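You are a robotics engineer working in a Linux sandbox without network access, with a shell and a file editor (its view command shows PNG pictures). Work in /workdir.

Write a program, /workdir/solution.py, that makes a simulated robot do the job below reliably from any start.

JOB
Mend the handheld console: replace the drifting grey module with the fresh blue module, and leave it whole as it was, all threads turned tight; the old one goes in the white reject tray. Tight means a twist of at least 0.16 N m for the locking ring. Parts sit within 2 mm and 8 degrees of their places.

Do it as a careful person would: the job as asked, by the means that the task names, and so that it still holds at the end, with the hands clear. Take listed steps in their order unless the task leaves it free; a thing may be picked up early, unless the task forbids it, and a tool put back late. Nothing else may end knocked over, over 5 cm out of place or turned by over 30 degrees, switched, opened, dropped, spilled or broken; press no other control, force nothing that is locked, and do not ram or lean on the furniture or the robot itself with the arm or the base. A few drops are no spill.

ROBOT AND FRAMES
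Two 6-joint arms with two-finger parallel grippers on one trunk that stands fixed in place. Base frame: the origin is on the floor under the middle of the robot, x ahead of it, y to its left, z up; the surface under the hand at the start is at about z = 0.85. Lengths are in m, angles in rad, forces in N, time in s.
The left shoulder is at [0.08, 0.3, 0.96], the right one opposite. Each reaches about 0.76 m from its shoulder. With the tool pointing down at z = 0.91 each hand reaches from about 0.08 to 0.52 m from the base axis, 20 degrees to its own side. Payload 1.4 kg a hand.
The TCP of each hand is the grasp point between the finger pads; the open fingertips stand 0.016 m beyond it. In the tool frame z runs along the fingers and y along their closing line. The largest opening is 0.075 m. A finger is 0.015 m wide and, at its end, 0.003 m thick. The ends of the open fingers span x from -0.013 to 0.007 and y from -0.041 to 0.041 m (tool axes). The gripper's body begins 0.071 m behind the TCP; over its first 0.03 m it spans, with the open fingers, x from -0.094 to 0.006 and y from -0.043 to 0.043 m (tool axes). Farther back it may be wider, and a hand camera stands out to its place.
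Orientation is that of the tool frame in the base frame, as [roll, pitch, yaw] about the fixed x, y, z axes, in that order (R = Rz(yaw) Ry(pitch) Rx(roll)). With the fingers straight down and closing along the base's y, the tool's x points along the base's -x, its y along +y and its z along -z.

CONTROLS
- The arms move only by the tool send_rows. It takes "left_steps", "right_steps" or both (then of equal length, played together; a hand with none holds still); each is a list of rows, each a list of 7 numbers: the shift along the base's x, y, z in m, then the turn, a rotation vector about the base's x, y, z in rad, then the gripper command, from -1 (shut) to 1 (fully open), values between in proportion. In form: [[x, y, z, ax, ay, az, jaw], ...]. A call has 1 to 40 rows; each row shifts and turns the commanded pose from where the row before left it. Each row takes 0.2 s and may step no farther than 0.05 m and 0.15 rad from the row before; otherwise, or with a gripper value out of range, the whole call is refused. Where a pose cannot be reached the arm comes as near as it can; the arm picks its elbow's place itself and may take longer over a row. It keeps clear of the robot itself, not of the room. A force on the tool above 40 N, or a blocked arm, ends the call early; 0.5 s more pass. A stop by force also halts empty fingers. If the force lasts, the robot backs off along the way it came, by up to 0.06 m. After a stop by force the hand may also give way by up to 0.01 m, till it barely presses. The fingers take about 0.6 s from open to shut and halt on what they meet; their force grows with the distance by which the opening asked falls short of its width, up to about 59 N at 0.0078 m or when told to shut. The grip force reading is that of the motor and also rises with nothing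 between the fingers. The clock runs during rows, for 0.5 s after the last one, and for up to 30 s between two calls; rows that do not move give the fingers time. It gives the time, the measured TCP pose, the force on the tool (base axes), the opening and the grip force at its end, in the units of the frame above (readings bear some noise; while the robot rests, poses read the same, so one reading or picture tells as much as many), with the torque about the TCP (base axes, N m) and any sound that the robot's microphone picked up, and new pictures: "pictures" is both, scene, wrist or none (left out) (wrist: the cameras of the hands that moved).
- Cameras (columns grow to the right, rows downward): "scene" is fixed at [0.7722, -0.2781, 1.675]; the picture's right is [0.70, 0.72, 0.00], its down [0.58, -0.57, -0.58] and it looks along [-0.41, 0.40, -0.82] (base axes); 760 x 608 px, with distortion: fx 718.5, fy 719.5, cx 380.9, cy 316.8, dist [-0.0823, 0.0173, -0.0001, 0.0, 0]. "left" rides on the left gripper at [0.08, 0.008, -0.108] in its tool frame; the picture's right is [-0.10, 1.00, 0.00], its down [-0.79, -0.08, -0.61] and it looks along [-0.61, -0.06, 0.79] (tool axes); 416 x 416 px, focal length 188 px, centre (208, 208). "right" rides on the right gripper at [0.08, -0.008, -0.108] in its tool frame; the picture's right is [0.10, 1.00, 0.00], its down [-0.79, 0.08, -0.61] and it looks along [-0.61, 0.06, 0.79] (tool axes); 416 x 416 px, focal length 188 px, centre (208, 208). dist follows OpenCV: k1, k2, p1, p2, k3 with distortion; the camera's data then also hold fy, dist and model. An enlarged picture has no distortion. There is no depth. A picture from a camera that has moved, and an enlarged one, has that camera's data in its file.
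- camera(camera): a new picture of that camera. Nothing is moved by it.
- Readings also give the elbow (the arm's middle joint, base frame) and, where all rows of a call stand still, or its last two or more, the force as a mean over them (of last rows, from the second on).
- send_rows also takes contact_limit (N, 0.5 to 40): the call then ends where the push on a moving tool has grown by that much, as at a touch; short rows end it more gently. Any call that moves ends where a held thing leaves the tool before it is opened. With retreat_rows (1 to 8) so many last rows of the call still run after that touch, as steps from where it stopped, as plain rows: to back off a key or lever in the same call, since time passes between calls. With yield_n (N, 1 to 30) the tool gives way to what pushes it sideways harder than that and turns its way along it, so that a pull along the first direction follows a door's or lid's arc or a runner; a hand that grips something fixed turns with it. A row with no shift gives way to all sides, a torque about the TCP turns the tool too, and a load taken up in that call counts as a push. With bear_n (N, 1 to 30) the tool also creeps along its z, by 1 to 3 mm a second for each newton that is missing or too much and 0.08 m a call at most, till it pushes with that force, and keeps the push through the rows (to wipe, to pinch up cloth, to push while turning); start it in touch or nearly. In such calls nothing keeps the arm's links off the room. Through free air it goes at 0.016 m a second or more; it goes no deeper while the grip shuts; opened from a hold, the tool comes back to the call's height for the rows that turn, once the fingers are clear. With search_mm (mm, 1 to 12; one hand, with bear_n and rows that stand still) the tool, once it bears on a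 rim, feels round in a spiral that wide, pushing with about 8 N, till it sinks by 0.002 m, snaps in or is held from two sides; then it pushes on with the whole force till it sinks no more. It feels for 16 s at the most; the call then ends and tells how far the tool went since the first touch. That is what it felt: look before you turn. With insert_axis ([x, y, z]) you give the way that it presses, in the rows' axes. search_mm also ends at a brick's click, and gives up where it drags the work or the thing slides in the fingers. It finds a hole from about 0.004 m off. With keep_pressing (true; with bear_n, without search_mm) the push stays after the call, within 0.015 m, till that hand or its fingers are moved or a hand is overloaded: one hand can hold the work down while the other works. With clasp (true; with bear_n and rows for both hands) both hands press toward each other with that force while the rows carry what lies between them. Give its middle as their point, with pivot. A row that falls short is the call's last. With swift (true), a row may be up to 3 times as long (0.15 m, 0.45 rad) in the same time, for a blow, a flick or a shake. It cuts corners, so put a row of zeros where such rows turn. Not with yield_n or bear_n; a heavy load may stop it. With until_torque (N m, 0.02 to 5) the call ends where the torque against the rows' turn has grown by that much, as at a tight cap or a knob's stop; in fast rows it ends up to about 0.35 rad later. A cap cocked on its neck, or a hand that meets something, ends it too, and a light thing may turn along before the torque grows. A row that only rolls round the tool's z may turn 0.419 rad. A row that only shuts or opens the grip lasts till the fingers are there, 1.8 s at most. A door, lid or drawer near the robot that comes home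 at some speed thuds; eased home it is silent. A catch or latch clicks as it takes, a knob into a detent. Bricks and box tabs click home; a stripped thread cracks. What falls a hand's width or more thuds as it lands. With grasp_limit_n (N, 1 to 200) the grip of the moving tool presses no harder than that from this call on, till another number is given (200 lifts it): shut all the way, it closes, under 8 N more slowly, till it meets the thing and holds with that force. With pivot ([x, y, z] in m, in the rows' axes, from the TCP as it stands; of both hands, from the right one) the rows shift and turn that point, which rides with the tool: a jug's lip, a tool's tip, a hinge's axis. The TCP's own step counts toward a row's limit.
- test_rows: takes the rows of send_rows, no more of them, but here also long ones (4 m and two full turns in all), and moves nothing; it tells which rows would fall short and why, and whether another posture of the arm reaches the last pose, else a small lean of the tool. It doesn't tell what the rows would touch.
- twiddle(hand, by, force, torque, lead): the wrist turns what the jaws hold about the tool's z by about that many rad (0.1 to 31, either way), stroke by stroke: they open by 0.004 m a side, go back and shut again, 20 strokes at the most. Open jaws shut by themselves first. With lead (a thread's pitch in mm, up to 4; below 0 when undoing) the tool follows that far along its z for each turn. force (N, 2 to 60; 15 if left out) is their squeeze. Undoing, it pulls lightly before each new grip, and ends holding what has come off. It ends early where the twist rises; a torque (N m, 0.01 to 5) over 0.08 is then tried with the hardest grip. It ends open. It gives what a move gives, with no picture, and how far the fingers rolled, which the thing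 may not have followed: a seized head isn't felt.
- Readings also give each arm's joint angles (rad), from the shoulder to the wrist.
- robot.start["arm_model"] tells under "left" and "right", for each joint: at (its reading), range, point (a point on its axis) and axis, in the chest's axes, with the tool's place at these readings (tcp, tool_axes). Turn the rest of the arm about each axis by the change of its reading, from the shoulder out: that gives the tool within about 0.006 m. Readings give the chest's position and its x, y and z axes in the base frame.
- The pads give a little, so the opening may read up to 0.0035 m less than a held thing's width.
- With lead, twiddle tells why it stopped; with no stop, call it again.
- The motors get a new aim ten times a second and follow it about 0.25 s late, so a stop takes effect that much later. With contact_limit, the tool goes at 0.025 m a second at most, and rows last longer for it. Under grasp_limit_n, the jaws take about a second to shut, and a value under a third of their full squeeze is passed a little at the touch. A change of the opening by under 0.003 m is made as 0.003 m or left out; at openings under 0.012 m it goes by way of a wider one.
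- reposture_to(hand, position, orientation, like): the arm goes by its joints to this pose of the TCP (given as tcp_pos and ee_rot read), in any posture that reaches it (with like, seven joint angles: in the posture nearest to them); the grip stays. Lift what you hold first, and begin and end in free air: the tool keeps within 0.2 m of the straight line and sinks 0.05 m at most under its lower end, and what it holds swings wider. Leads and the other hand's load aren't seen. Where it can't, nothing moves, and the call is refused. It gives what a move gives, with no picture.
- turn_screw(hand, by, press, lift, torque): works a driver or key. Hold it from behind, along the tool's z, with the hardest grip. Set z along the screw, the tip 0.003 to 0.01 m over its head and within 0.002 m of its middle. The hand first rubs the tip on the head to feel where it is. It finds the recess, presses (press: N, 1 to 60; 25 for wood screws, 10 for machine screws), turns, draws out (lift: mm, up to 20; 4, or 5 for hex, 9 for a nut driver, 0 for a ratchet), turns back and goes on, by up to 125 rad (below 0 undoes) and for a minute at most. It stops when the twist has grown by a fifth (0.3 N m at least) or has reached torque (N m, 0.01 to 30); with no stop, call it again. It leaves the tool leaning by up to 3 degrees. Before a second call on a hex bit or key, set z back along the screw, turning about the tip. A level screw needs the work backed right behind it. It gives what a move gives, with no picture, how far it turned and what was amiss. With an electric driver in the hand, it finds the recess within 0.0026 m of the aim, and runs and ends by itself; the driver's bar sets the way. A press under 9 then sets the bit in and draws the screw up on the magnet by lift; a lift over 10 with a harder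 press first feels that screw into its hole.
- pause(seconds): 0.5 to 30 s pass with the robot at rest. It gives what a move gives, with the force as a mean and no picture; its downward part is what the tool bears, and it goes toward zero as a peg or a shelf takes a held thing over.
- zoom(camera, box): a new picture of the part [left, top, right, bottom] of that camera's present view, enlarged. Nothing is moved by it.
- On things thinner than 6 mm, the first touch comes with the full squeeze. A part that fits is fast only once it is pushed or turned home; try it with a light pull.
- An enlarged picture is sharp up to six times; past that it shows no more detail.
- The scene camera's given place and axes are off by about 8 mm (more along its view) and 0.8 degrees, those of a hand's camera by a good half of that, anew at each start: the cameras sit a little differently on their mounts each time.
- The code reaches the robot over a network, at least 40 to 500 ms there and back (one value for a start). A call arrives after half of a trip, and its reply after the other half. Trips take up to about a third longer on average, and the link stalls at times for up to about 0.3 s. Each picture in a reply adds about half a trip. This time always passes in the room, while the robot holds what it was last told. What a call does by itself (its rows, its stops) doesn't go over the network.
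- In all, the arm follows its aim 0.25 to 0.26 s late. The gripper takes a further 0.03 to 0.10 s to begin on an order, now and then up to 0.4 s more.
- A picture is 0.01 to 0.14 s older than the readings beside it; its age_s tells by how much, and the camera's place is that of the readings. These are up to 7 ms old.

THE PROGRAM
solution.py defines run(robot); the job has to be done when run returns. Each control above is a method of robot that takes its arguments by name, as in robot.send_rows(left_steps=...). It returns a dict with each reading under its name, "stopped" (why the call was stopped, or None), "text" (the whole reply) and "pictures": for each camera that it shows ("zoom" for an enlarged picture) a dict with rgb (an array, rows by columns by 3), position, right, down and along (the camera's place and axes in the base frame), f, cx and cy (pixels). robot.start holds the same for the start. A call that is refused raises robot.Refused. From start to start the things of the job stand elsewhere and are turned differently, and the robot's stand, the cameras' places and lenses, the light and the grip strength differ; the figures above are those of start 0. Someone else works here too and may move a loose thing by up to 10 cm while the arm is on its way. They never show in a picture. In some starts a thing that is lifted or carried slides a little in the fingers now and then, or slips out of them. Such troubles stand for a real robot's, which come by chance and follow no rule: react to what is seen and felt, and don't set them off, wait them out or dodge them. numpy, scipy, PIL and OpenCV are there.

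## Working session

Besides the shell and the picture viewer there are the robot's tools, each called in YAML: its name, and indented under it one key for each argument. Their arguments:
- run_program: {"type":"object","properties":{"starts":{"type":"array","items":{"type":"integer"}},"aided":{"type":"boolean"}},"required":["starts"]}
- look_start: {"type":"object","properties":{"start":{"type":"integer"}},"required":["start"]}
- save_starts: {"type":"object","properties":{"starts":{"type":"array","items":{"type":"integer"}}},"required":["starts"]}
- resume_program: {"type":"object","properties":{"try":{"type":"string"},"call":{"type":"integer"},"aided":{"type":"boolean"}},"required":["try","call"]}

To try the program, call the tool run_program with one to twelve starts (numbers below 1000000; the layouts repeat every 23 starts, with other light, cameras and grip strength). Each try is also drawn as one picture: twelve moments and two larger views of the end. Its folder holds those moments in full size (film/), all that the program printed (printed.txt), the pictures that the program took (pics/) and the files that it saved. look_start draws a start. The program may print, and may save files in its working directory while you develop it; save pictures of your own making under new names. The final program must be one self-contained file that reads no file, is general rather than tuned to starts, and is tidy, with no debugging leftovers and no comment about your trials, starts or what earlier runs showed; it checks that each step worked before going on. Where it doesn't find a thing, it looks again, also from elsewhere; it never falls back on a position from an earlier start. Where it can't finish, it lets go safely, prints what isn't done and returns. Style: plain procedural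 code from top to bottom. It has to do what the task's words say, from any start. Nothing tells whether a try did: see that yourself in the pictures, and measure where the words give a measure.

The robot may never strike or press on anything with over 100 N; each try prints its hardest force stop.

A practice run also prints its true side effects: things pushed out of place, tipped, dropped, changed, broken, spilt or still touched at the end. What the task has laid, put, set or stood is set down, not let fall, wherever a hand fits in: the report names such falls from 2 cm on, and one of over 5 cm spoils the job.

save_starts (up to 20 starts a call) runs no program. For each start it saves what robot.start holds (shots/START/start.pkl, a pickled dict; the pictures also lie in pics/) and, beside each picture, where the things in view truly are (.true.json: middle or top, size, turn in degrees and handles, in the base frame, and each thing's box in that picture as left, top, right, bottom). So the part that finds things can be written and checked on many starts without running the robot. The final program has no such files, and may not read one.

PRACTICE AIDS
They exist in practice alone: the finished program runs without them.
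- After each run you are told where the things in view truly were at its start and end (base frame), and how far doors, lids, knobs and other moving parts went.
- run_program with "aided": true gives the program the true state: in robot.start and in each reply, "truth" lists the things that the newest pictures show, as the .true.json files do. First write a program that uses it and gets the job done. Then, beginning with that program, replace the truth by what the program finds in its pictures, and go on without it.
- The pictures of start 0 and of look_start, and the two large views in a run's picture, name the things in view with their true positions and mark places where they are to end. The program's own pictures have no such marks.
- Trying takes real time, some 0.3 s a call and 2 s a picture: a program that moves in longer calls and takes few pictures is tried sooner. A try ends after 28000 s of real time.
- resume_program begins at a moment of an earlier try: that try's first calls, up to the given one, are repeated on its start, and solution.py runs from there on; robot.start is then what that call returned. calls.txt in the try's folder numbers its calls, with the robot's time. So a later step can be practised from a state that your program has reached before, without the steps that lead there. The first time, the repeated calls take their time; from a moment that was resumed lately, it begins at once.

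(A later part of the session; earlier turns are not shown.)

run_program:
  starts: [164,165,166,167,168,169,170,171,172,173,174,175]

```text
start 164: the program ran to its end; ended at 657 s after 352 calls; force stops 0; side effects: none; picture: runs/080_start164/film.png
truly, at the start (base frame, m): fresh blue module middle [0.513, 0.059, 0.861], turned -11.0 degrees; console grip cover middle [0.42, 0.161, 0.874], turned -90.0 degrees; console thumb cap middle [0.432, 0.161, 0.887], turned -90.0 degrees; white reject tray top [0.41, -0.135, 0.854], turned -90.0 degrees; spares tray middle [0.41, 0.275, 0.853], turned -90.0 degrees; white reject tray middle [0.41, -0.135, 0.853], turned -90.0 degrees; sponge middle [0.6, 0.22, 0.866]; board brush middle [0.595, -0.15, 0.867], turned -10.0 degrees; handheld console middle [0.42, 0.07, 0.873], turned -90.0 degrees; repair ticket middle [0.587, 0.5, 0.85], turned -90.0 degrees; ink pad middle [0.7, 0.495, 0.858], turned -90.0 degrees; parts tray middle [0.72, 0.17, 0.861], turned -90.0 degrees; new thumb cap middle [0.742, 0.21, 0.861], turned -90.0 degrees; flux-stained main board middle [0.613, 0.0, 0.854], turned -90.0 degrees; new thumb cap middle [0.742, 0.172, 0.861], turned -90.0 degrees; flux brush middle [0.768, -0.25, 0.855], turned -88.0 degrees
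truly, at the end (base frame, m): fresh blue module middle [0.427, 0.162, 0.875], turned -89.0 degrees; console grip cover middle [0.415, 0.163, 0.874], turned -89.0 degrees; console thumb cap middle [0.427, 0.163, 0.887], turned -90.0 degrees; drifting grey module middle [0.41, -0.136, 0.865], turned -90.0 degrees; white reject tray top [0.41, -0.135, 0.854], turned -90.0 degrees; spares tray middle [0.41, 0.275, 0.853], turned -90.0 degrees; white reject tray middle [0.41, -0.135, 0.853], turned -90.0 degrees; sponge middle [0.6, 0.22, 0.866]; handheld console middle [0.417, 0.072, 0.873], turned -88.0 degrees; board brush middle [0.595, -0.15, 0.867], turned -10.0 degrees; new joystick module middle [0.696, 0.21, 0.863], turned -90.0 degrees; scrap tray middle [0.72, 0.3, 0.867], turned -90.0 degrees; worn joystick module middle [0.723, 0.322, 0.863], turned -90.0 degrees; worn joystick module middle [0.723, 0.283, 0.863], turned -50.0 degrees; new joystick module middle [0.696, 0.172, 0.863], turned -90.0 degrees; parts tray middle [0.72, 0.17, 0.861], turned -90.0 degrees

start 165: the program ran to its end; ended at 636 s after 358 calls; force stops 0; side effects: none; picture: runs/080_start165/film.png
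truly, at the start (base frame, m): fresh blue module middle [0.559, 0.213, 0.861], turned 93.0 degrees; console grip cover middle [0.47, 0.211, 0.874], turned -90.0 degrees; console thumb cap middle [0.482, 0.211, 0.887], turned -90.0 degrees; white reject tray top [0.46, -0.085, 0.854], turned -90.0 degrees; spares tray middle [0.46, 0.325, 0.853], turned -90.0 degrees; handheld console middle [0.47, 0.12, 0.873], turned -90.0 degrees; white reject tray middle [0.46, -0.085, 0.853], turned -90.0 degrees; sponge middle [0.65, 0.27, 0.866]; rubber stamp middle [0.665, 0.435, 0.889], turned -90.0 degrees; board brush middle [0.645, -0.1, 0.867], turned -10.0 degrees; repair ticket middle [0.637, 0.55, 0.85], turned -90.0 degrees; new joystick module middle [0.746, 0.26, 0.863], turned -90.0 degrees; new joystick module middle [0.746, 0.222, 0.863], turned -90.0 degrees; flux-stained main board middle [0.663, 0.05, 0.854], turned -90.0 degrees; new joystick module middle [0.746, 0.184, 0.863], turned -90.0 degrees; scrap tray middle [0.77, 0.35, 0.867], turned -90.0 degrees
truly, at the end (base frame, m): fresh blue module middle [0.48, 0.21, 0.875], turned -90.0 degrees; console grip cover middle [0.468, 0.212, 0.874], turned -90.0 degrees; console thumb cap middle [0.48, 0.211, 0.887], turned -90.0 degrees; drifting grey module middle [0.459, -0.085, 0.865], turned -89.0 degrees; white reject tray top [0.46, -0.085, 0.854], turned -90.0 degrees; spares tray middle [0.46, 0.325, 0.853], turned -90.0 degrees; handheld console middle [0.469, 0.12, 0.873], turned -90.0 degrees; white reject tray middle [0.46, -0.085, 0.853], turned -90.0 degrees; sponge middle [0.65, 0.27, 0.866]; rubber stamp middle [0.665, 0.435, 0.889], turned -90.0 degrees; board brush middle [0.645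, -0.1, 0.867], turned -10.0 degrees; repair ticket middle [0.637, 0.55, 0.85], turned -90.0 degrees; new joystick module middle [0.746, 0.26, 0.863], turned -90.0 degrees; new joystick module middle [0.746, 0.222, 0.863], turned -90.0 degrees; flux-stained main board middle [0.663, 0.05, 0.854], turned -90.0 degrees; new joystick module middle [0.746, 0.184, 0.863], turned -90.0 degrees
truly, parts that move: tweezers leg turns from 0 (shut) to 4 (open) degrees: -0 at the start, -0 to -0 on the way, -0 at the end

start 166: the program ran to its end; ended at 674 s after 344 calls; force stops 0; side effects: none; picture: runs/080_start166/film.png
truly, at the start (base frame, m): fresh blue module middle [0.453, 0.316, 0.861], turned -101.0 degrees; console grip cover middle [0.42, 0.111, 0.874], turned -90.0 degrees; console thumb cap middle [0.432, 0.111, 0.887], turned -90.0 degrees; white reject tray top [0.41, -0.185, 0.854], turned -90.0 degrees; spares tray middle [0.41, 0.225, 0.853], turned -90.0 degrees; white reject tray middle [0.41, -0.185, 0.853], turned -90.0 degrees; rubber stamp middle [0.615, 0.335, 0.889], turned -90.0 degrees; board brush middle [0.595, -0.2, 0.867], turned -10.0 degrees; sponge middle [0.6, 0.17, 0.866]; repair ticket middle [0.587, 0.45, 0.85], turned -90.0 degrees; handheld console middle [0.42, 0.02, 0.873], turned -90.0 degrees; flux-stained main board middle [0.613, -0.05, 0.854], turned -90.0 degrees; scrap tray middle [0.72, 0.25, 0.867], turned -90.0 degrees; new joystick module middle [0.696, 0.16, 0.863], turned -90.0 degrees; worn joystick module middle [0.723, 0.233, 0.863], turned -50.0 degrees; new joystick module middle [0.696, 0.122, 0.863], turned -90.0 degrees
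truly, at the end (base frame, m): fresh blue module middle [0.428, 0.112, 0.875], turned -89.0 degrees; locking ring middle [0.428, 0.113, 0.872], turned -34.0 degrees; console grip cover middle [0.416, 0.113, 0.874], turned -89.0 degrees; console thumb cap middle [0.428, 0.113, 0.887], turned -100.0 degrees; drifting grey module middle [0.41, -0.185, 0.865], turned -91.0 degrees; white reject tray top [0.41, -0.185, 0.854], turned -90.0 degrees; spares tray middle [0.41, 0.225, 0.853], turned -90.0 degrees; white reject tray middle [0.41, -0.185, 0.853], turned -90.0 degrees; rubber stamp middle [0.615, 0.335, 0.889], turned -90.0 degrees; board brush middle [0.595, -0.2, 0.867], turned -10.0 degrees; repair ticket middle [0.587, 0.45, 0.85], turned -90.0 degrees; sponge middle [0.6, 0.17, 0.866]; handheld console middle [0.418, 0.022, 0.873], turned -89.0 degrees; ink pad middle [0.7, 0.445, 0.858], turned -90.0 degrees; flux-stained main board middle [0.613, -0.05, 0.854], turned -90.0 degrees; worn joystick module middle [0.723, 0.272, 0.863], turned -90.0 degrees

start 167: the program ran to its end; ended at 808 s after 391 calls; force stops 0; side effects: none; picture: runs/080_start167/film.png
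truly, at the start (base frame, m): fresh blue module middle [0.373, 0.086, 0.861], turned -174.0 degrees; console grip cover middle [0.47, 0.111, 0.874], turned -90.0 degrees; console thumb cap middle [0.482, 0.111, 0.887], turned -90.0 degrees; white reject tray top [0.46, -0.185, 0.854], turned -90.0 degrees; spares tray middle [0.46, 0.225, 0.853], turned -90.0 degrees; white reject tray middle [0.46, -0.185, 0.853], turned -90.0 degrees; board brush middle [0.645, -0.2, 0.867], turned -10.0 degrees; rubber stamp middle [0.665, 0.335, 0.889], turned -90.0 degrees; sponge middle [0.65, 0.17, 0.866]; repair ticket middle [0.637, 0.45, 0.85], turned -90.0 degrees; handheld console middle [0.47, 0.02, 0.873], turned -90.0 degrees; flux-stained main board middle [0.663, -0.05, 0.854], turned -90.0 degrees; ink pad middle [0.75, 0.445, 0.858], turned -90.0 degrees; new joystick module middle [0.746, 0.16, 0.863], turned -90.0 degrees; scrap tray middle [0.77, 0.25, 0.867], turned -90.0 degrees; worn joystick module middle [0.773, 0.272, 0.863], turned -90.0 degrees
truly, at the end (base frame, m): fresh blue module middle [0.482, 0.112, 0.875], turned -90.0 degrees; console grip cover middle [0.47, 0.113, 0.874], turned -90.0 degrees; console thumb cap middle [0.482, 0.113, 0.887], turned -127.0 degrees; drifting grey module middle [0.461, -0.185, 0.865], turned -90.0 degrees; white reject tray top [0.46, -0.185, 0.854], turned -90.0 degrees; spares tray middle [0.46, 0.225, 0.853], turned -90.0 degrees; white reject tray middle [0.46, -0.185, 0.853], turned -90.0 degrees; rubber stamp middle [0.665, 0.335, 0.889], turned -90.0 degrees; board brush middle [0.645, -0.2, 0.867], turned -10.0 degrees; repair ticket middle [0.637, 0.45, 0.85], turned -90.0 degrees; sponge middle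 [0.65, 0.17, 0.866]; handheld console middle [0.47, 0.022, 0.873], turned -90.0 degrees; ink pad middle [0.75, 0.445, 0.858], turned -90.0 degrees; flux-stained main board middle [0.663, -0.05, 0.854], turned -90.0 degrees; scrap tray middle [0.77, 0.25, 0.867], turned -90.0 degrees; worn joystick module middle [0.773, 0.272, 0.863], turned -90.0 degrees

start 168: the program ran to its end; ended at 573 s after 334 calls; force stops 0; side effects: none; picture: runs/080_start168/film.png
truly, at the start (base frame, m): fresh blue module middle [0.461, 0.326, 0.861], turned -71.0 degrees; console grip cover middle [0.47, 0.111, 0.874], turned -90.0 degrees; console thumb cap middle [0.482, 0.111, 0.887], turned -90.0 degrees; white reject tray top [0.46, -0.185, 0.854], turned -90.0 degrees; spares tray middle [0.46, 0.225, 0.853], turned -90.0 degrees; white reject tray middle [0.46, -0.185, 0.853], turned -90.0 degrees; board brush middle [0.645, -0.2, 0.867], turned -10.0 degrees; rubber stamp middle [0.665, 0.335, 0.889], turned -90.0 degrees; sponge middle [0.65, 0.17, 0.866]; handheld console middle [0.47, 0.02, 0.873], turned -90.0 degrees; flux-stained main board middle [0.663, -0.05, 0.854], turned -90.0 degrees; new joystick module middle [0.746, 0.16, 0.863], turned -90.0 degrees; scrap tray middle [0.77, 0.25, 0.867], turned -90.0 degrees; new joystick module middle [0.746, 0.122, 0.863], turned -90.0 degrees; board tray middle [0.705, -0.05, 0.856], turned -90.0 degrees; new joystick module middle [0.746, 0.084, 0.863], turned -90.0 degrees
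truly, at the end (base frame, m): fresh blue module middle [0.481, 0.11, 0.875], turned -90.0 degrees; locking ring middle [0.481, 0.111, 0.872], turned -130.0 degrees; console grip cover middle [0.469, 0.112, 0.874], turned -90.0 degrees; console thumb cap middle [0.481, 0.111, 0.887], turned -90.0 degrees; drifting grey module middle [0.462, -0.184, 0.865], turned -90.0 degrees; white reject tray top [0.46, -0.185, 0.854], turned -90.0 degrees; spares tray middle [0.46, 0.225, 0.853], turned -90.0 degrees; white reject tray middle [0.46, -0.185, 0.853], turned -90.0 degrees; board brush middle [0.645, -0.2, 0.867], turned -10.0 degrees; rubber stamp middle [0.665, 0.335, 0.889], turned -90.0 degrees; repair ticket middle [0.637, 0.45, 0.85], turned -90.0 degrees; sponge middle [0.65, 0.17, 0.866]; handheld console middle [0.469, 0.02, 0.873], turned -90.0 degrees; flux-stained main board middle [0.663, -0.05, 0.854], turned -90.0 degrees; ink pad middle [0.75, 0.445, 0.858], turned -90.0 degrees; scrap tray middle [0.77, 0.25, 0.867], turned -90.0 degrees

start 169: the program ran to its end; ended at 691 s after 363 calls; force stops 0; side effects: none; picture: runs/080_start169/film.png
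truly, at the start (base frame, m): fresh blue module middle [0.509, 0.207, 0.861], turned -55.0 degrees; console grip cover middle [0.42, 0.211, 0.874], turned -90.0 degrees; console thumb cap middle [0.432, 0.211, 0.887], turned -90.0 degrees; white reject tray top [0.41, -0.085, 0.854], turned -90.0 degrees; spares tray middle [0.41, 0.325, 0.853], turned -90.0 degrees; handheld console middle [0.42, 0.12, 0.873], turned -90.0 degrees; sponge middle [0.6, 0.27, 0.866]; white reject tray middle [0.41, -0.085, 0.853], turned -90.0 degrees; rubber stamp middle [0.615, 0.435, 0.889], turned -90.0 degrees; board brush middle [0.595, -0.1, 0.867], turned -10.0 degrees; new joystick module middle [0.696, 0.26, 0.863], turned -90.0 degrees; new joystick module middle [0.696, 0.222, 0.863], turned -90.0 degrees; repair ticket middle [0.587, 0.55, 0.85], turned -90.0 degrees; new joystick module middle [0.696, 0.184, 0.863], turned -90.0 degrees; flux-stained main board middle [0.613, 0.05, 0.854], turned -90.0 degrees; scrap tray middle [0.72, 0.35, 0.867], turned -90.0 degrees
truly, at the end (base frame, m): fresh blue module middle [0.431, 0.21, 0.875], turned -90.0 degrees; locking ring middle [0.431, 0.211, 0.872], turned -132.0 degrees; console grip cover middle [0.419, 0.211, 0.874], turned -90.0 degrees; console thumb cap middle [0.431, 0.211, 0.887], turned -90.0 degrees; drifting grey module middle [0.407, -0.086, 0.865], turned -90.0 degrees; white reject tray top [0.41, -0.085, 0.854], turned -90.0 degrees; spares tray middle [0.41, 0.325, 0.853], turned -90.0 degrees; handheld console middle [0.419, 0.12, 0.873], turned -90.0 degrees; white reject tray middle [0.41, -0.085, 0.853], turned -90.0 degrees; sponge middle [0.6, 0.27, 0.866]; rubber stamp middle [0.615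, 0.435, 0.889], turned -90.0 degrees; board brush middle [0.595, -0.1, 0.867], turned -10.0 degrees; repair ticket middle [0.587, 0.55, 0.85], turned -90.0 degrees; new joystick module middle [0.696, 0.26, 0.863], turned -90.0 degrees; new joystick module middle [0.696, 0.222, 0.863], turned -90.0 degrees; scrap tray middle [0.72, 0.35, 0.867], turned -90.0 degrees
truly, parts that move: tweezers leg turns from 0 (shut) to 4 (open) degrees: -0 at the start, -0 to -0 on the way, -0 at the end

start 170: the program ran to its end; ended at 677 s after 338 calls; force stops 0; side effects: none; picture: runs/080_start170/film.png
truly, at the start (base frame, m): fresh blue module middle [0.508, 0.242, 0.861], turned 58.0 degrees; console grip cover middle [0.42, 0.061, 0.874], turned -90.0 degrees; console thumb cap middle [0.432, 0.061, 0.887], turned -90.0 degrees; white reject tray top [0.41, -0.235, 0.854], turned -90.0 degrees; white reject tray middle [0.41, -0.235, 0.853], turned -90.0 degrees; spares tray middle [0.41, 0.175, 0.853], turned -90.0 degrees; board brush middle [0.595, -0.25, 0.867], turned -10.0 degrees; repair ticket middle [0.587, 0.4, 0.85], turned -90.0 degrees; rubber stamp middle [0.615, 0.285, 0.889], turned -90.0 degrees; handheld console middle [0.42, -0.03, 0.873], turned -90.0 degrees; sponge middle [0.6, 0.12, 0.866]; flux-stained main board middle [0.613, -0.1, 0.854], turned -90.0 degrees; board tray middle [0.655, -0.1, 0.856], turned -90.0 degrees; scrap tray middle [0.72, 0.2, 0.867], turned -90.0 degrees; worn joystick module middle [0.723, 0.183, 0.863], turned -50.0 degrees; new joystick module middle [0.696, 0.11, 0.863], turned -90.0 degrees
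truly, at the end (base frame, m): fresh blue module middle [0.43, 0.061, 0.875], turned -90.0 degrees; console grip cover middle [0.418, 0.062, 0.874], turned -90.0 degrees; console thumb cap middle [0.43, 0.062, 0.887], turned -93.0 degrees; drifting grey module middle [0.412, -0.236, 0.865], turned -89.0 degrees; white reject tray top [0.41, -0.235, 0.854], turned -90.0 degrees; white reject tray middle [0.41, -0.235, 0.853], turned -90.0 degrees; spares tray middle [0.41, 0.175, 0.853], turned -90.0 degrees; board brush middle [0.595, -0.25, 0.867], turned -10.0 degrees; repair ticket middle [0.587, 0.4, 0.85], turned -90.0 degrees; rubber stamp middle [0.615, 0.285, 0.889], turned -90.0 degrees; handheld console middle [0.418, -0.029, 0.873], turned -90.0 degrees; sponge middle [0.6, 0.12, 0.866]; flux-stained main board middle [0.613, -0.1, 0.854], turned -90.0 degrees; ink pad middle [0.7, 0.395, 0.858], turned -90.0 degrees; board tray middle [0.655, -0.1, 0.856], turned -90.0 degrees; worn joystick module middle [0.723, 0.222, 0.863], turned -90.0 degrees

start 171: the program ran to its end; ended at 612 s after 335 calls; force stops 0; side effects: none; picture: runs/080_start171/film.png
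truly, at the start (base frame, m): fresh blue module middle [0.448, 0.319, 0.865], turned -92.0 degrees; console grip cover middle [0.47, 0.161, 0.874], turned -90.0 degrees; console thumb cap middle [0.482, 0.161, 0.887], turned -90.0 degrees; white reject tray top [0.46, -0.135, 0.854], turned -90.0 degrees; spares tray middle [0.465, 0.291, 0.853], turned -129.0 degrees; white reject tray middle [0.46, -0.135, 0.853], turned -90.0 degrees; handheld console middle [0.47, 0.07, 0.873], turned -90.0 degrees; sponge middle [0.65, 0.22, 0.866]; board brush middle [0.645, -0.15, 0.867], turned -10.0 degrees; repair ticket middle [0.637, 0.5, 0.85], turned -90.0 degrees; new joystick module middle [0.746, 0.172, 0.863], turned -90.0 degrees; new joystick module middle [0.746, 0.134, 0.863], turned -90.0 degrees; ink pad middle [0.75, 0.495, 0.858], turned -90.0 degrees; flux-stained main board middle [0.663, 0.0, 0.854], turned -90.0 degrees; parts tray middle [0.77, 0.17, 0.861], turned -90.0 degrees; new thumb cap middle [0.792, 0.172, 0.861], turned -90.0 degrees
truly, at the end (base frame, m): console grip cover middle [0.466, 0.162, 0.875], turned -89.0 degrees; console thumb cap middle [0.478, 0.162, 0.887], turned -89.0 degrees; drifting grey module middle [0.462, -0.136, 0.865], turned -90.0 degrees; white reject tray top [0.46, -0.135, 0.854], turned -90.0 degrees; spares tray middle [0.465, 0.291, 0.853], turned -128.0 degrees; white reject tray middle [0.46, -0.135, 0.853], turned -90.0 degrees; handheld console middle [0.468, 0.07, 0.873], turned -89.0 degrees; sponge middle [0.65, 0.22, 0.866]; rubber stamp middle [0.665, 0.385, 0.889], turned -90.0 degrees; board brush middle [0.645, -0.15, 0.867], turned -10.0 degrees; repair ticket middle [0.637, 0.5, 0.85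], turned -90.0 degrees; scrap tray middle [0.77, 0.3, 0.867], turned -90.0 degrees; ink pad middle [0.75, 0.495, 0.858], turned -90.0 degrees; new joystick module middle [0.746, 0.172, 0.863], turned -90.0 degrees; new joystick module middle [0.746, 0.134, 0.863], turned -90.0 degrees

start 172: the program ran to its end; ended at 654 s after 358 calls; force stops 0; side effects: none; picture: runs/080_start172/film.png
truly, at the start (base frame, m): fresh blue module middle [0.367, 0.061, 0.861], turned 83.0 degrees; console grip cover middle [0.47, 0.211, 0.874], turned -90.0 degrees; console thumb cap middle [0.482, 0.211, 0.887], turned -90.0 degrees; white reject tray top [0.46, -0.085, 0.854], turned -90.0 degrees; spares tray middle [0.46, 0.325, 0.853], turned -90.0 degrees; handheld console middle [0.47, 0.12, 0.873], turned -90.0 degrees; white reject tray middle [0.46, -0.085, 0.853], turned -90.0 degrees; rubber stamp middle [0.665, 0.435, 0.889], turned -90.0 degrees; board brush middle [0.645, -0.1, 0.867], turned -10.0 degrees; repair ticket middle [0.637, 0.55, 0.85], turned -90.0 degrees; flux-stained main board middle [0.663, 0.05, 0.854], turned -90.0 degrees; parts tray middle [0.77, 0.22, 0.861], turned -90.0 degrees; tweezers middle [0.691, -0.568, 0.853], turned -90.0 degrees; board tray middle [0.705, 0.05, 0.856], turned -90.0 degrees; tweezers leg middle [0.696, -0.57, 0.853], turned to -0.0 degrees (shut 0.0, open 4.0); pry tool middle [0.716, -0.555, 0.852], turned -94.0 degrees
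truly, at the end (base frame, m): fresh blue module middle [0.482, 0.212, 0.875], turned -90.0 degrees; console grip cover middle [0.47, 0.213, 0.874], turned -90.0 degrees; console thumb cap middle [0.482, 0.213, 0.887], turned -89.0 degrees; drifting grey module middle [0.461, -0.086, 0.865], turned -90.0 degrees; white reject tray top [0.46, -0.085, 0.854], turned -90.0 degrees; spares tray middle [0.46, 0.325, 0.853], turned -90.0 degrees; handheld console middle [0.47, 0.122, 0.873], turned -90.0 degrees; white reject tray middle [0.46, -0.085, 0.853], turned -90.0 degrees; sponge middle [0.65, 0.27, 0.866]; rubber stamp middle [0.665, 0.435, 0.889], turned -90.0 degrees; board brush middle [0.645, -0.1, 0.867], turned -10.0 degrees; flux-stained main board middle [0.663, 0.05, 0.854], turned -90.0 degrees; tweezers middle [0.691, -0.568, 0.853], turned -90.0 degrees; scrap tray middle [0.77, 0.35, 0.867], turned -90.0 degrees; tweezers leg middle [0.696, -0.57, 0.853], turned to -0.0 degrees (shut 0.0, open 4.0); parts tray middle [0.77, 0.22, 0.861], turned -90.0 degrees
truly, parts that move: tweezers leg turns from 0 (shut) to 4 (open) degrees: -0 at the start, -0 to -0 on the way, -0 at the end

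start 173: the program ran to its end; ended at 669 s after 352 calls; force stops 0; side effects: none; picture: runs/080_start173/film.png
truly, at the start (base frame, m): fresh blue module middle [0.379, 0.081, 0.861], turned -171.0 degrees; console grip cover middle [0.47, 0.061, 0.874], turned -90.0 degrees; console thumb cap middle [0.482, 0.061, 0.887], turned -90.0 degrees; white reject tray top [0.46, -0.235, 0.854], turned -90.0 degrees; white reject tray middle [0.46, -0.235, 0.853], turned -90.0 degrees; spares tray middle [0.46, 0.175, 0.853], turned -90.0 degrees; board brush middle [0.645, -0.25, 0.867], turned -10.0 degrees; handheld console middle [0.47, -0.03, 0.873], turned -90.0 degrees; sponge middle [0.65, 0.12, 0.866]; flux-stained main board middle [0.663, -0.1, 0.854], turned -90.0 degrees; board tray middle [0.705, -0.1, 0.856], turned -90.0 degrees; scrap tray middle [0.77, 0.2, 0.867], turned -90.0 degrees; new joystick module middle [0.746, 0.11, 0.863], turned -90.0 degrees; unsoldered main board middle [0.751, -0.1, 0.854], turned -90.0 degrees; new joystick module middle [0.746, 0.072, 0.863], turned -90.0 degrees; new joystick module middle [0.746, 0.034, 0.863], turned -90.0 degrees
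truly, at the end (base frame, m): fresh blue module middle [0.475, 0.062, 0.875], turned -89.0 degrees; locking ring middle [0.475, 0.063, 0.872], turned -38.0 degrees; console grip cover middle [0.463, 0.062, 0.874], turned -89.0 degrees; console thumb cap middle [0.475, 0.063, 0.887], turned -91.0 degrees; drifting grey module middle [0.461, -0.234, 0.865], turned -89.0 degrees; white reject tray top [0.46, -0.235, 0.854], turned -90.0 degrees; white reject tray middle [0.46, -0.235, 0.853], turned -90.0 degrees; spares tray middle [0.46, 0.175, 0.853], turned -90.0 degrees; handheld console middle [0.466, -0.029, 0.873], turned -88.0 degrees; board brush middle [0.645, -0.25, 0.867], turned -10.0 degrees; repair ticket middle [0.637, 0.4, 0.85], turned -90.0 degrees; rubber stamp middle [0.665, 0.285, 0.889], turned -90.0 degrees; sponge middle [0.65, 0.12, 0.866]; flux-stained main board middle [0.663, -0.1, 0.854], turned -90.0 degrees; ink pad middle [0.75, 0.395, 0.858], turned -90.0 degrees; board tray middle [0.705, -0.1, 0.856], turned -90.0 degrees
truly, parts that move: flux remover spray trigger turns from 0 (shut) to 20 (open) degrees: -0 at the start, -0 to -0 on the way, -0 at the end

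start 174: the program ran to its end; ended at 651 s after 359 calls; force stops 0; side effects: none; picture: runs/080_start174/film.png
truly, at the start (base frame, m): fresh blue module middle [0.379, 0.277, 0.861], turned 89.0 degrees; console grip cover middle [0.47, 0.161, 0.874], turned -90.0 degrees; console thumb cap middle [0.482, 0.161, 0.887], turned -90.0 degrees; white reject tray top [0.46, -0.135, 0.854], turned -90.0 degrees; spares tray middle [0.46, 0.275, 0.853], turned -90.0 degrees; white reject tray middle [0.46, -0.135, 0.853], turned -90.0 degrees; handheld console middle [0.47, 0.07, 0.873], turned -90.0 degrees; sponge middle [0.65, 0.22, 0.866]; board brush middle [0.645, -0.15, 0.867], turned -10.0 degrees; repair ticket middle [0.637, 0.5, 0.85], turned -90.0 degrees; new joystick module middle [0.746, 0.134, 0.863], turned -90.0 degrees; ink pad middle [0.75, 0.495, 0.858], turned -90.0 degrees; parts tray middle [0.77, 0.17, 0.861], turned -90.0 degrees; flux-stained main board middle [0.663, 0.0, 0.854], turned -90.0 degrees; new thumb cap middle [0.792, 0.21, 0.861], turned -90.0 degrees; new thumb cap middle [0.792, 0.172, 0.861], turned -90.0 degrees
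truly, at the end (base frame, m): fresh blue module middle [0.48, 0.161, 0.875], turned -90.0 degrees; locking ring middle [0.48, 0.162, 0.872], turned -40.0 degrees; console grip cover middle [0.468, 0.162, 0.874], turned -90.0 degrees; console thumb cap middle [0.48, 0.162, 0.887], turned -90.0 degrees; drifting grey module middle [0.461, -0.136, 0.865], turned -89.0 degrees; white reject tray top [0.46, -0.135, 0.854], turned -90.0 degrees; spares tray middle [0.46, 0.275, 0.853], turned -90.0 degrees; white reject tray middle [0.46, -0.135, 0.853], turned -90.0 degrees; handheld console middle [0.469, 0.071, 0.873], turned -89.0 degrees; sponge middle [0.65, 0.22, 0.866]; board brush middle [0.645, -0.15, 0.867], turned -10.0 degrees; repair ticket middle [0.637, 0.5, 0.85], turned -90.0 degrees; scrap tray middle [0.77, 0.3, 0.867], turned -90.0 degrees; ink pad middle [0.75, 0.495, 0.858], turned -90.0 degrees; new joystick module middle [0.746, 0.134, 0.863], turned -90.0 degrees
truly, parts that move: tweezers leg turns from 0 (shut) to 4 (open) degrees: -0 at the start, -0 to -0 on the way, -0 at the end

start 175: the program ran to its end; ended at 697 s after 343 calls; force stops 0; side effects: none; picture: runs/080_start175/film.png
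truly, at the start (base frame, m): fresh blue module middle [0.33, -0.135, 0.861], turned -86.0 degrees; console grip cover middle [0.42, 0.111, 0.874], turned -90.0 degrees; console thumb cap middle [0.432, 0.111, 0.887], turned -90.0 degrees; white reject tray top [0.41, -0.185, 0.854], turned -90.0 degrees; spares tray middle [0.41, 0.225, 0.853], turned -90.0 degrees; white reject tray middle [0.41, -0.185, 0.853], turned -90.0 degrees; board brush middle [0.595, -0.2, 0.867], turned -10.0 degrees; sponge middle [0.6, 0.17, 0.866]; repair ticket middle [0.587, 0.45, 0.85], turned -90.0 degrees; handheld console middle [0.42, 0.02, 0.873], turned -90.0 degrees; ink pad middle [0.7, 0.445, 0.858], turned -90.0 degrees; flux-stained main board middle [0.613, -0.05, 0.854], turned -90.0 degrees; new joystick module middle [0.696, 0.122, 0.863], turned -90.0 degrees; board tray middle [0.655, -0.05, 0.856], turned -90.0 degrees; new joystick module middle [0.696, 0.084, 0.863], turned -90.0 degrees; parts tray middle [0.72, 0.12, 0.861], turned -90.0 degrees
truly, at the end (base frame, m): fresh blue module middle [0.429, 0.11, 0.875], turned -90.0 degrees; console grip cover middle [0.417, 0.111, 0.874], turned -90.0 degrees; console thumb cap middle [0.429, 0.111, 0.887], turned -85.0 degrees; drifting grey module middle [0.412, -0.185, 0.865], turned -90.0 degrees; white reject tray top [0.41, -0.185, 0.854], turned -90.0 degrees; spares tray middle [0.41, 0.225, 0.853], turned -90.0 degrees; white reject tray middle [0.41, -0.185, 0.853], turned -90.0 degrees; board brush middle [0.595, -0.2, 0.867], turned -10.0 degrees; sponge middle [0.6, 0.17, 0.866]; handheld console middle [0.418, 0.02, 0.873], turned -89.0 degrees; flux-stained main board middle [0.613, -0.05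, 0.854], turned -90.0 degrees; scrap tray middle [0.72, 0.25, 0.867], turned -90.0 degrees; new joystick module middle [0.696, 0.122, 0.863], turned -90.0 degrees; board tray middle [0.655, -0.05, 0.856], turned -90.0 degrees; flux brush middle [0.768, -0.3, 0.855], turned -88.0 degrees; new joystick module middle [0.696, 0.084, 0.863], turned -90.0 degrees
```

```bash
cd /workdir; ls runs/080_start171; for r in runs/080_start*; do echo "$(basename $r): printed $(wc -c < $r/printed.txt) bytes; snaps $(grep -c snap $r/calls.txt) stops $(grep -ci stopped $r/calls.txt)"; done; tail -60 runs/080_start171/calls.txt | cut -c1-220
```

```text
calls.txt
film
film.png
pics
printed.txt
solution.py
080_start164: printed 0 bytes; snaps 0 stops 0
080_start165: printed 0 bytes; snaps 0 stops 0
080_start166: printed 0 bytes; snaps 0 stops 0
080_start167: printed 0 bytes; snaps 0 stops 0
080_start168: printed 0 bytes; snaps 0 stops 0
080_start169: printed 0 bytes; snaps 0 stops 0
080_start170: printed 0 bytes; snaps 0 stops 0
080_start171: printed 0 bytes; snaps 0 stops 0
080_start172: printed 0 bytes; snaps 0 stops 0
080_start173: printed 0 bytes; snaps 0 stops 0
080_start174: printed 0 bytes; snaps 0 stops 0
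080_start175: printed 0 bytes; snaps 0 stops 0
276 503.9 s send_rows
277 504.8 s send_rows
278 505.6 s send_rows
279 506.5 s send_rows
280 507.4 s send_rows
281 508.7 s send_rows
282 510.3 s send_rows
283 515.6 s send_rows
284 515.8 s zoom
285 516.3 s zoom
286 518.5 s send_rows
287 520.2 s send_rows
288 523.2 s send_rows
289 526.0 s send_rows
290 526.1 s camera
291 526.4 s zoom
292 529.9 s send_rows
293 530.1 s zoom
294 531.5 s send_rows
295 533.6 s send_rows
296 535.0 s send_rows
297 536.3 s send_rows
298 536.5 s zoom
299 541.7 s send_rows
300 541.9 s zoom
301 542.8 s zoom
302 544.7 s send_rows
303 550.9 s send_rows
304 553.4 s send_rows
305 555.9 s send_rows
306 558.3 s send_rows
307 561.2 s send_rows
308 562.5 s send_rows
309 564.1 s send_rows
310 568.4 s send_rows
311 568.6 s zoom
312 570.1 s send_rows
313 571.9 s send_rows
314 574.8 s send_rows
315 576.0 s send_rows
316 576.2 s zoom
317 580.8 s send_rows
318 580.9 s zoom
319 581.2 s zoom
320 582.5 s send_rows
321 585.2 s send_rows
322 586.6 s send_rows
323 589.1 s send_rows
324 591.9 s send_rows
325 593.2 s send_rows
326 594.9 s send_rows
327 597.1 s send_rows
328 599.2 s send_rows
329 602.9 s send_rows
330 603.0 s camera
331 603.3 s zoom
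332 605.0 s send_rows
333 608.1 s send_rows
334 609.2 s send_rows
335 612.0 s send_rows
```

View /workdir/runs/080_start171/film.png

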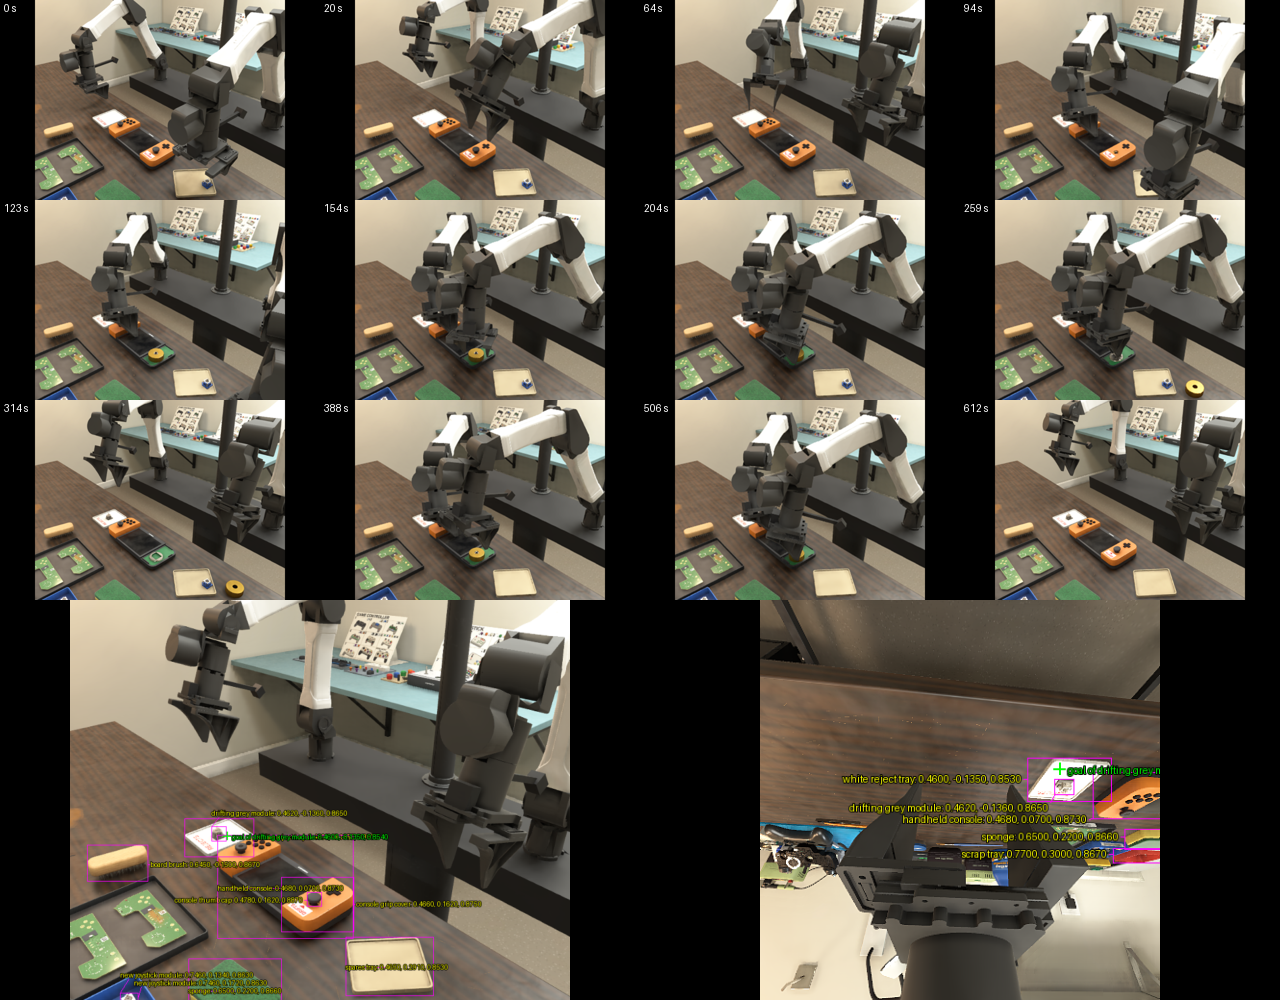

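```bash
cd /workdir; for r in runs/0[67]*_start*; do [ -f $r/log.txt ] && grep END $r/log.txt | grep -oE "grip cover \[[^]]*\] y[-0-9.]+ t[0-9]+" | sed "s|^|$(basename $r) snaps $(grep -c snap $r/log.txt) |"; done | awk '{gsub(/\]/,"",$8); c[$8" "$10" snaps"$3]++} END {for (k in c) print k, c[k]}'; ls runs/080_start171/pics | tail -30; ls runs/080_start171/film
```

```text
894 t4 snaps2 1
884 t3 snaps2 1
875 t0 snaps3 2
874 t0 snaps0 3
874 t0 snaps3 96
860 t0 snaps0 2
860 t0 snaps1 4
231_zoom.json
231_zoom.png
325_zoom.json
325_zoom.png
326_zoom.json
326_zoom.png
331_left.json
331_left.png
332_zoom.json
332_zoom.png
334_zoom.json
334_zoom.png
340_zoom.json
340_zoom.png
342_zoom.json
342_zoom.png
343_zoom.json
343_zoom.png
354_zoom.json
354_zoom.png
359_zoom.json
359_zoom.png
361_zoom.json
361_zoom.png
362_zoom.json
362_zoom.png
374_right.json
374_right.png
375_zoom.json
375_zoom.png
00_0s.png
01_20s.png
02_64s.png
03_94s.png
04_123s.png
05_154s.png
06_204s.png
07_259s.png
08_314s.png
09_388s.png
10_506s.png
11_612s.png
```

```bash
cd /workdir; for r in runs/0[67]*_start*; do [ -f $r/log.txt ] && grep END $r/log.txt | grep -qE "grip cover \[[0-9]+, -?[0-9]+, 875\]" && { echo $r; grep END $r/log.txt | cut -c1-420; awk '/STEP 9/,/STEP 10/' $r/log.txt | grep -E "slide_in|push_home|>>|TROUBLE" | cut -c1-160; }; done
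cat > dev/probe171.py <<'E'
import numpy as np, pickle
def run(robot):
    for cam in ("scene", "left", "right"):
        r = robot.camera(camera=cam)
        for t in r.get("truth", []):
            if any(k in t["name"] for k in ("blue", "ring", "cover", "console")): print(cam, {k: v for k, v in t.items() if k != "box"})
E
cp dev/probe171.py solution.py
```

```text
runs/067_start103
[349 628] END fresh blue module [480, 210, 875] y-89.0 t0(old); console grip cover [468, 212, 875] y-89.0 t0(old); console thumb cap [480, 211, 887] y-91.0 t0(old); handheld console [469, 120, 873] y-89.0 t0(old); new joystick module [746, 260, 863] y-90.0 t0(old); locking ring [480, 211, 872] y-126.0 t0(old); drifting grey module [460, -87, 865] y-90.0 t0(old); used thumb cap [828, 40, 859] y-90.0 t0(old); worn joys
[319 573] slide_in h -0.9 rel (-0.1 0.8 -0.9 | -0.0 0.3 0.1)
[320 576]    >> None heard: snap
[321 578]    >> None heard: pop
[321 578] push_home True h 0.2
runs/067_start126
[362 674] END fresh blue module [480, 213, 875] y-89.0 t0(old); console grip cover [468, 214, 875] y-89.0 t0(old); console thumb cap [480, 214, 887] y-100.0 t0(old); handheld console [470, 123, 873] y-89.0 t0(old); new thumb cap [792, 184, 861] y-90.0 t0(old); worn joystick module [773, 333, 863] y-50.0 t0(old); new joystick module [746, 184, 863] y-90.0 t0(old); locking ring [480, 214, 872] y-157.0 t0(old); drifting
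[329 609] slide_in h -0.7 rel (-0.7 0.5 -0.7 | 0.1 0.1 0.3)
[332 617]    >> None heard: snap
[333 620]    >> None heard: pop
[333 620] push_home True h 0.6
```

resume_program:
  try: "080_start171"
  call: 283
  aided: true

```text
start 171: the program ran to its end; ended at 516 s after 3 calls; force stops 0; side effects: handheld is still touched; picture: runs/081_start171/film.png
truly, at the start (base frame, m): fresh blue module middle [0.448, 0.319, 0.865], turned -92.0 degrees; console grip cover middle [0.47, 0.161, 0.874], turned -90.0 degrees; console thumb cap middle [0.482, 0.161, 0.887], turned -90.0 degrees; white reject tray top [0.46, -0.135, 0.854], turned -90.0 degrees; spares tray middle [0.465, 0.291, 0.853], turned -129.0 degrees; white reject tray middle [0.46, -0.135, 0.853], turned -90.0 degrees; handheld console middle [0.47, 0.07, 0.873], turned -90.0 degrees; sponge middle [0.65, 0.22, 0.866]; board brush middle [0.645, -0.15, 0.867], turned -10.0 degrees; repair ticket middle [0.637, 0.5, 0.85], turned -90.0 degrees; new joystick module middle [0.746, 0.172, 0.863], turned -90.0 degrees; new joystick module middle [0.746, 0.134, 0.863], turned -90.0 degrees; ink pad middle [0.75, 0.495, 0.858], turned -90.0 degrees; flux-stained main board middle [0.663, 0.0, 0.854], turned -90.0 degrees; parts tray middle [0.77, 0.17, 0.861], turned -90.0 degrees; new thumb cap middle [0.792, 0.172, 0.861], turned -90.0 degrees
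truly, at the end (base frame, m): fresh blue module middle [0.48, 0.16, 0.875], turned -90.0 degrees; locking ring middle [0.48, 0.161, 0.872], turned -115.0 degrees; console grip cover middle [0.522, 0.427, 0.86], turned -90.0 degrees; console thumb cap middle [0.501, 0.377, 0.859], turned -90.0 degrees; handheld console middle [0.469, 0.07, 0.873], turned -90.0 degrees; white reject tray middle [0.46, -0.135, 0.853], turned -90.0 degrees; repair ticket middle [0.637, 0.5, 0.85], turned -90.0 degrees; spares tray middle [0.465, 0.291, 0.853], turned -128.0 degrees; flux-stained main board middle [0.663, 0.0, 0.854], turned -90.0 degrees; rubber stamp middle [0.665, 0.385, 0.889], turned -90.0 degrees; board tray middle [0.705, 0.0, 0.856], turned -90.0 degrees; sponge middle [0.65, 0.22, 0.866]; board brush middle [0.645, -0.15, 0.867], turned -10.0 degrees; ink pad middle [0.75, 0.495, 0.858], turned -90.0 degrees; unsoldered main board middle [0.751, 0.0, 0.854], turned -90.0 degrees; new joystick module middle [0.746, 0.134, 0.863], turned -90.0 degrees
scene {'name': 'fresh blue module', 'centre': [0.48, 0.16, 0.875], 'size': [0.024, 0.021, 0.022], 'yaw': -90.0, 'tilt': 0, 'foot_top_z': [0.864, 0.886]}
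scene {'name': 'locking ring', 'centre': [0.48, 0.161, 0.872], 'size': [0.046, 0.046, 0.016], 'yaw': -115.0, 'tilt': 0, 'foot_top_z': [0.864, 0.88]}
scene {'name': 'console grip cover', 'centre': [0.522, 0.427, 0.86], 'size': [0.054, 0.1, 0.02], 'yaw': -90.0, 'tilt': 0, 'foot_top_z': [0.85, 0.87]}
scene {'name': 'console thumb cap', 'centre': [0.501, 0.377, 0.859], 'size': [0.02, 0.02, 0.018], 'yaw': -90.0, 'tilt': 0, 'foot_top_z': [0.85, 0.868]}
scene {'name': 'handheld console', 'centre': [0.469, 0.07, 0.873], 'size': [0.236, 0.1, 0.046], 'yaw': -90.0, 'tilt': 0, 'foot_top_z': [0.85, 0.896]}
left {'name': 'fresh blue module', 'centre': [0.48, 0.16, 0.875], 'size': [0.024, 0.021, 0.022], 'yaw': -90.0, 'tilt': 0, 'foot_top_z': [0.864, 0.886]}
left {'name': 'locking ring', 'centre': [0.48, 0.161, 0.872], 'size': [0.046, 0.046, 0.016], 'yaw': -115.0, 'tilt': 0, 'foot_top_z': [0.864, 0.88]}
left {'name': 'console grip cover', 'centre': [0.522, 0.427, 0.86], 'size': [0.054, 0.1, 0.02], 'yaw': -90.0, 'tilt': 0, 'foot_top_z': [0.85, 0.87]}
left {'name': 'console thumb cap', 'centre': [0.501, 0.377, 0.859], 'size': [0.02, 0.02, 0.018], 'yaw': -90.0, 'tilt': 0, 'foot_top_z': [0.85, 0.868]}
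left {'name': 'handheld console', 'centre': [0.469, 0.07, 0.873], 'size': [0.236, 0.1, 0.046], 'yaw': -90.0, 'tilt': 0, 'foot_top_z': [0.85, 0.896]}
right {'name': 'fresh blue module', 'centre': [0.48, 0.16, 0.875], 'size': [0.024, 0.021, 0.022], 'yaw': -90.0, 'tilt': 0, 'foot_top_z': [0.864, 0.886]}
right {'name': 'locking ring', 'centre': [0.48, 0.161, 0.872], 'size': [0.046, 0.046, 0.016], 'yaw': -115.0, 'tilt': 0, 'foot_top_z': [0.864, 0.88]}
right {'name': 'console grip cover', 'centre': [0.522, 0.427, 0.86], 'size': [0.054, 0.1, 0.02], 'yaw': -90.0, 'tilt': 0, 'foot_top_z': [0.85, 0.87]}
right {'name': 'console thumb cap', 'centre': [0.501, 0.377, 0.859], 'size': [0.02, 0.02, 0.018], 'yaw': -90.0, 'tilt': 0, 'foot_top_z': [0.85, 0.868]}
right {'name': 'handheld console', 'centre': [0.469, 0.07, 0.873], 'size': [0.236, 0.1, 0.046], 'yaw': -90.0, 'tilt': 0, 'foot_top_z': [0.85, 0.896]}
```

```bash
cd /workdir; cp dev/final_079.py solution.py; for r in runs/0[5-7]*_start*; do [ -f $r/log.txt ] && echo "$(grep -oE 'heard: .*' $r/log.txt | sed 's/heard: //' | cut -c1-40 | tr '\n' '/' )"; done | sort | uniq -c | sort -rn | head -40
```

```text
    113 pop/pop/pop/snap/snap/snap/
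     11 
     10 pop/
      8 pop/pop/pop/
      6 pop/pop/pop/snap/
      4 pop/snap/
      2 pop/pop/pop/snap/snap/pop/snap/
      2 pop/pop/pop/snap/snap/
      2 pop/pop/
      1 snap/
      1 pop/snap/pop/snap/pop/thud, thud/thud, thud/
      1 pop/snap/pop/snap/
      1 pop/snap/pop | stopped in row 4 (right hand): the/
      1 pop/pop/pop/snap/snap/pop/
```

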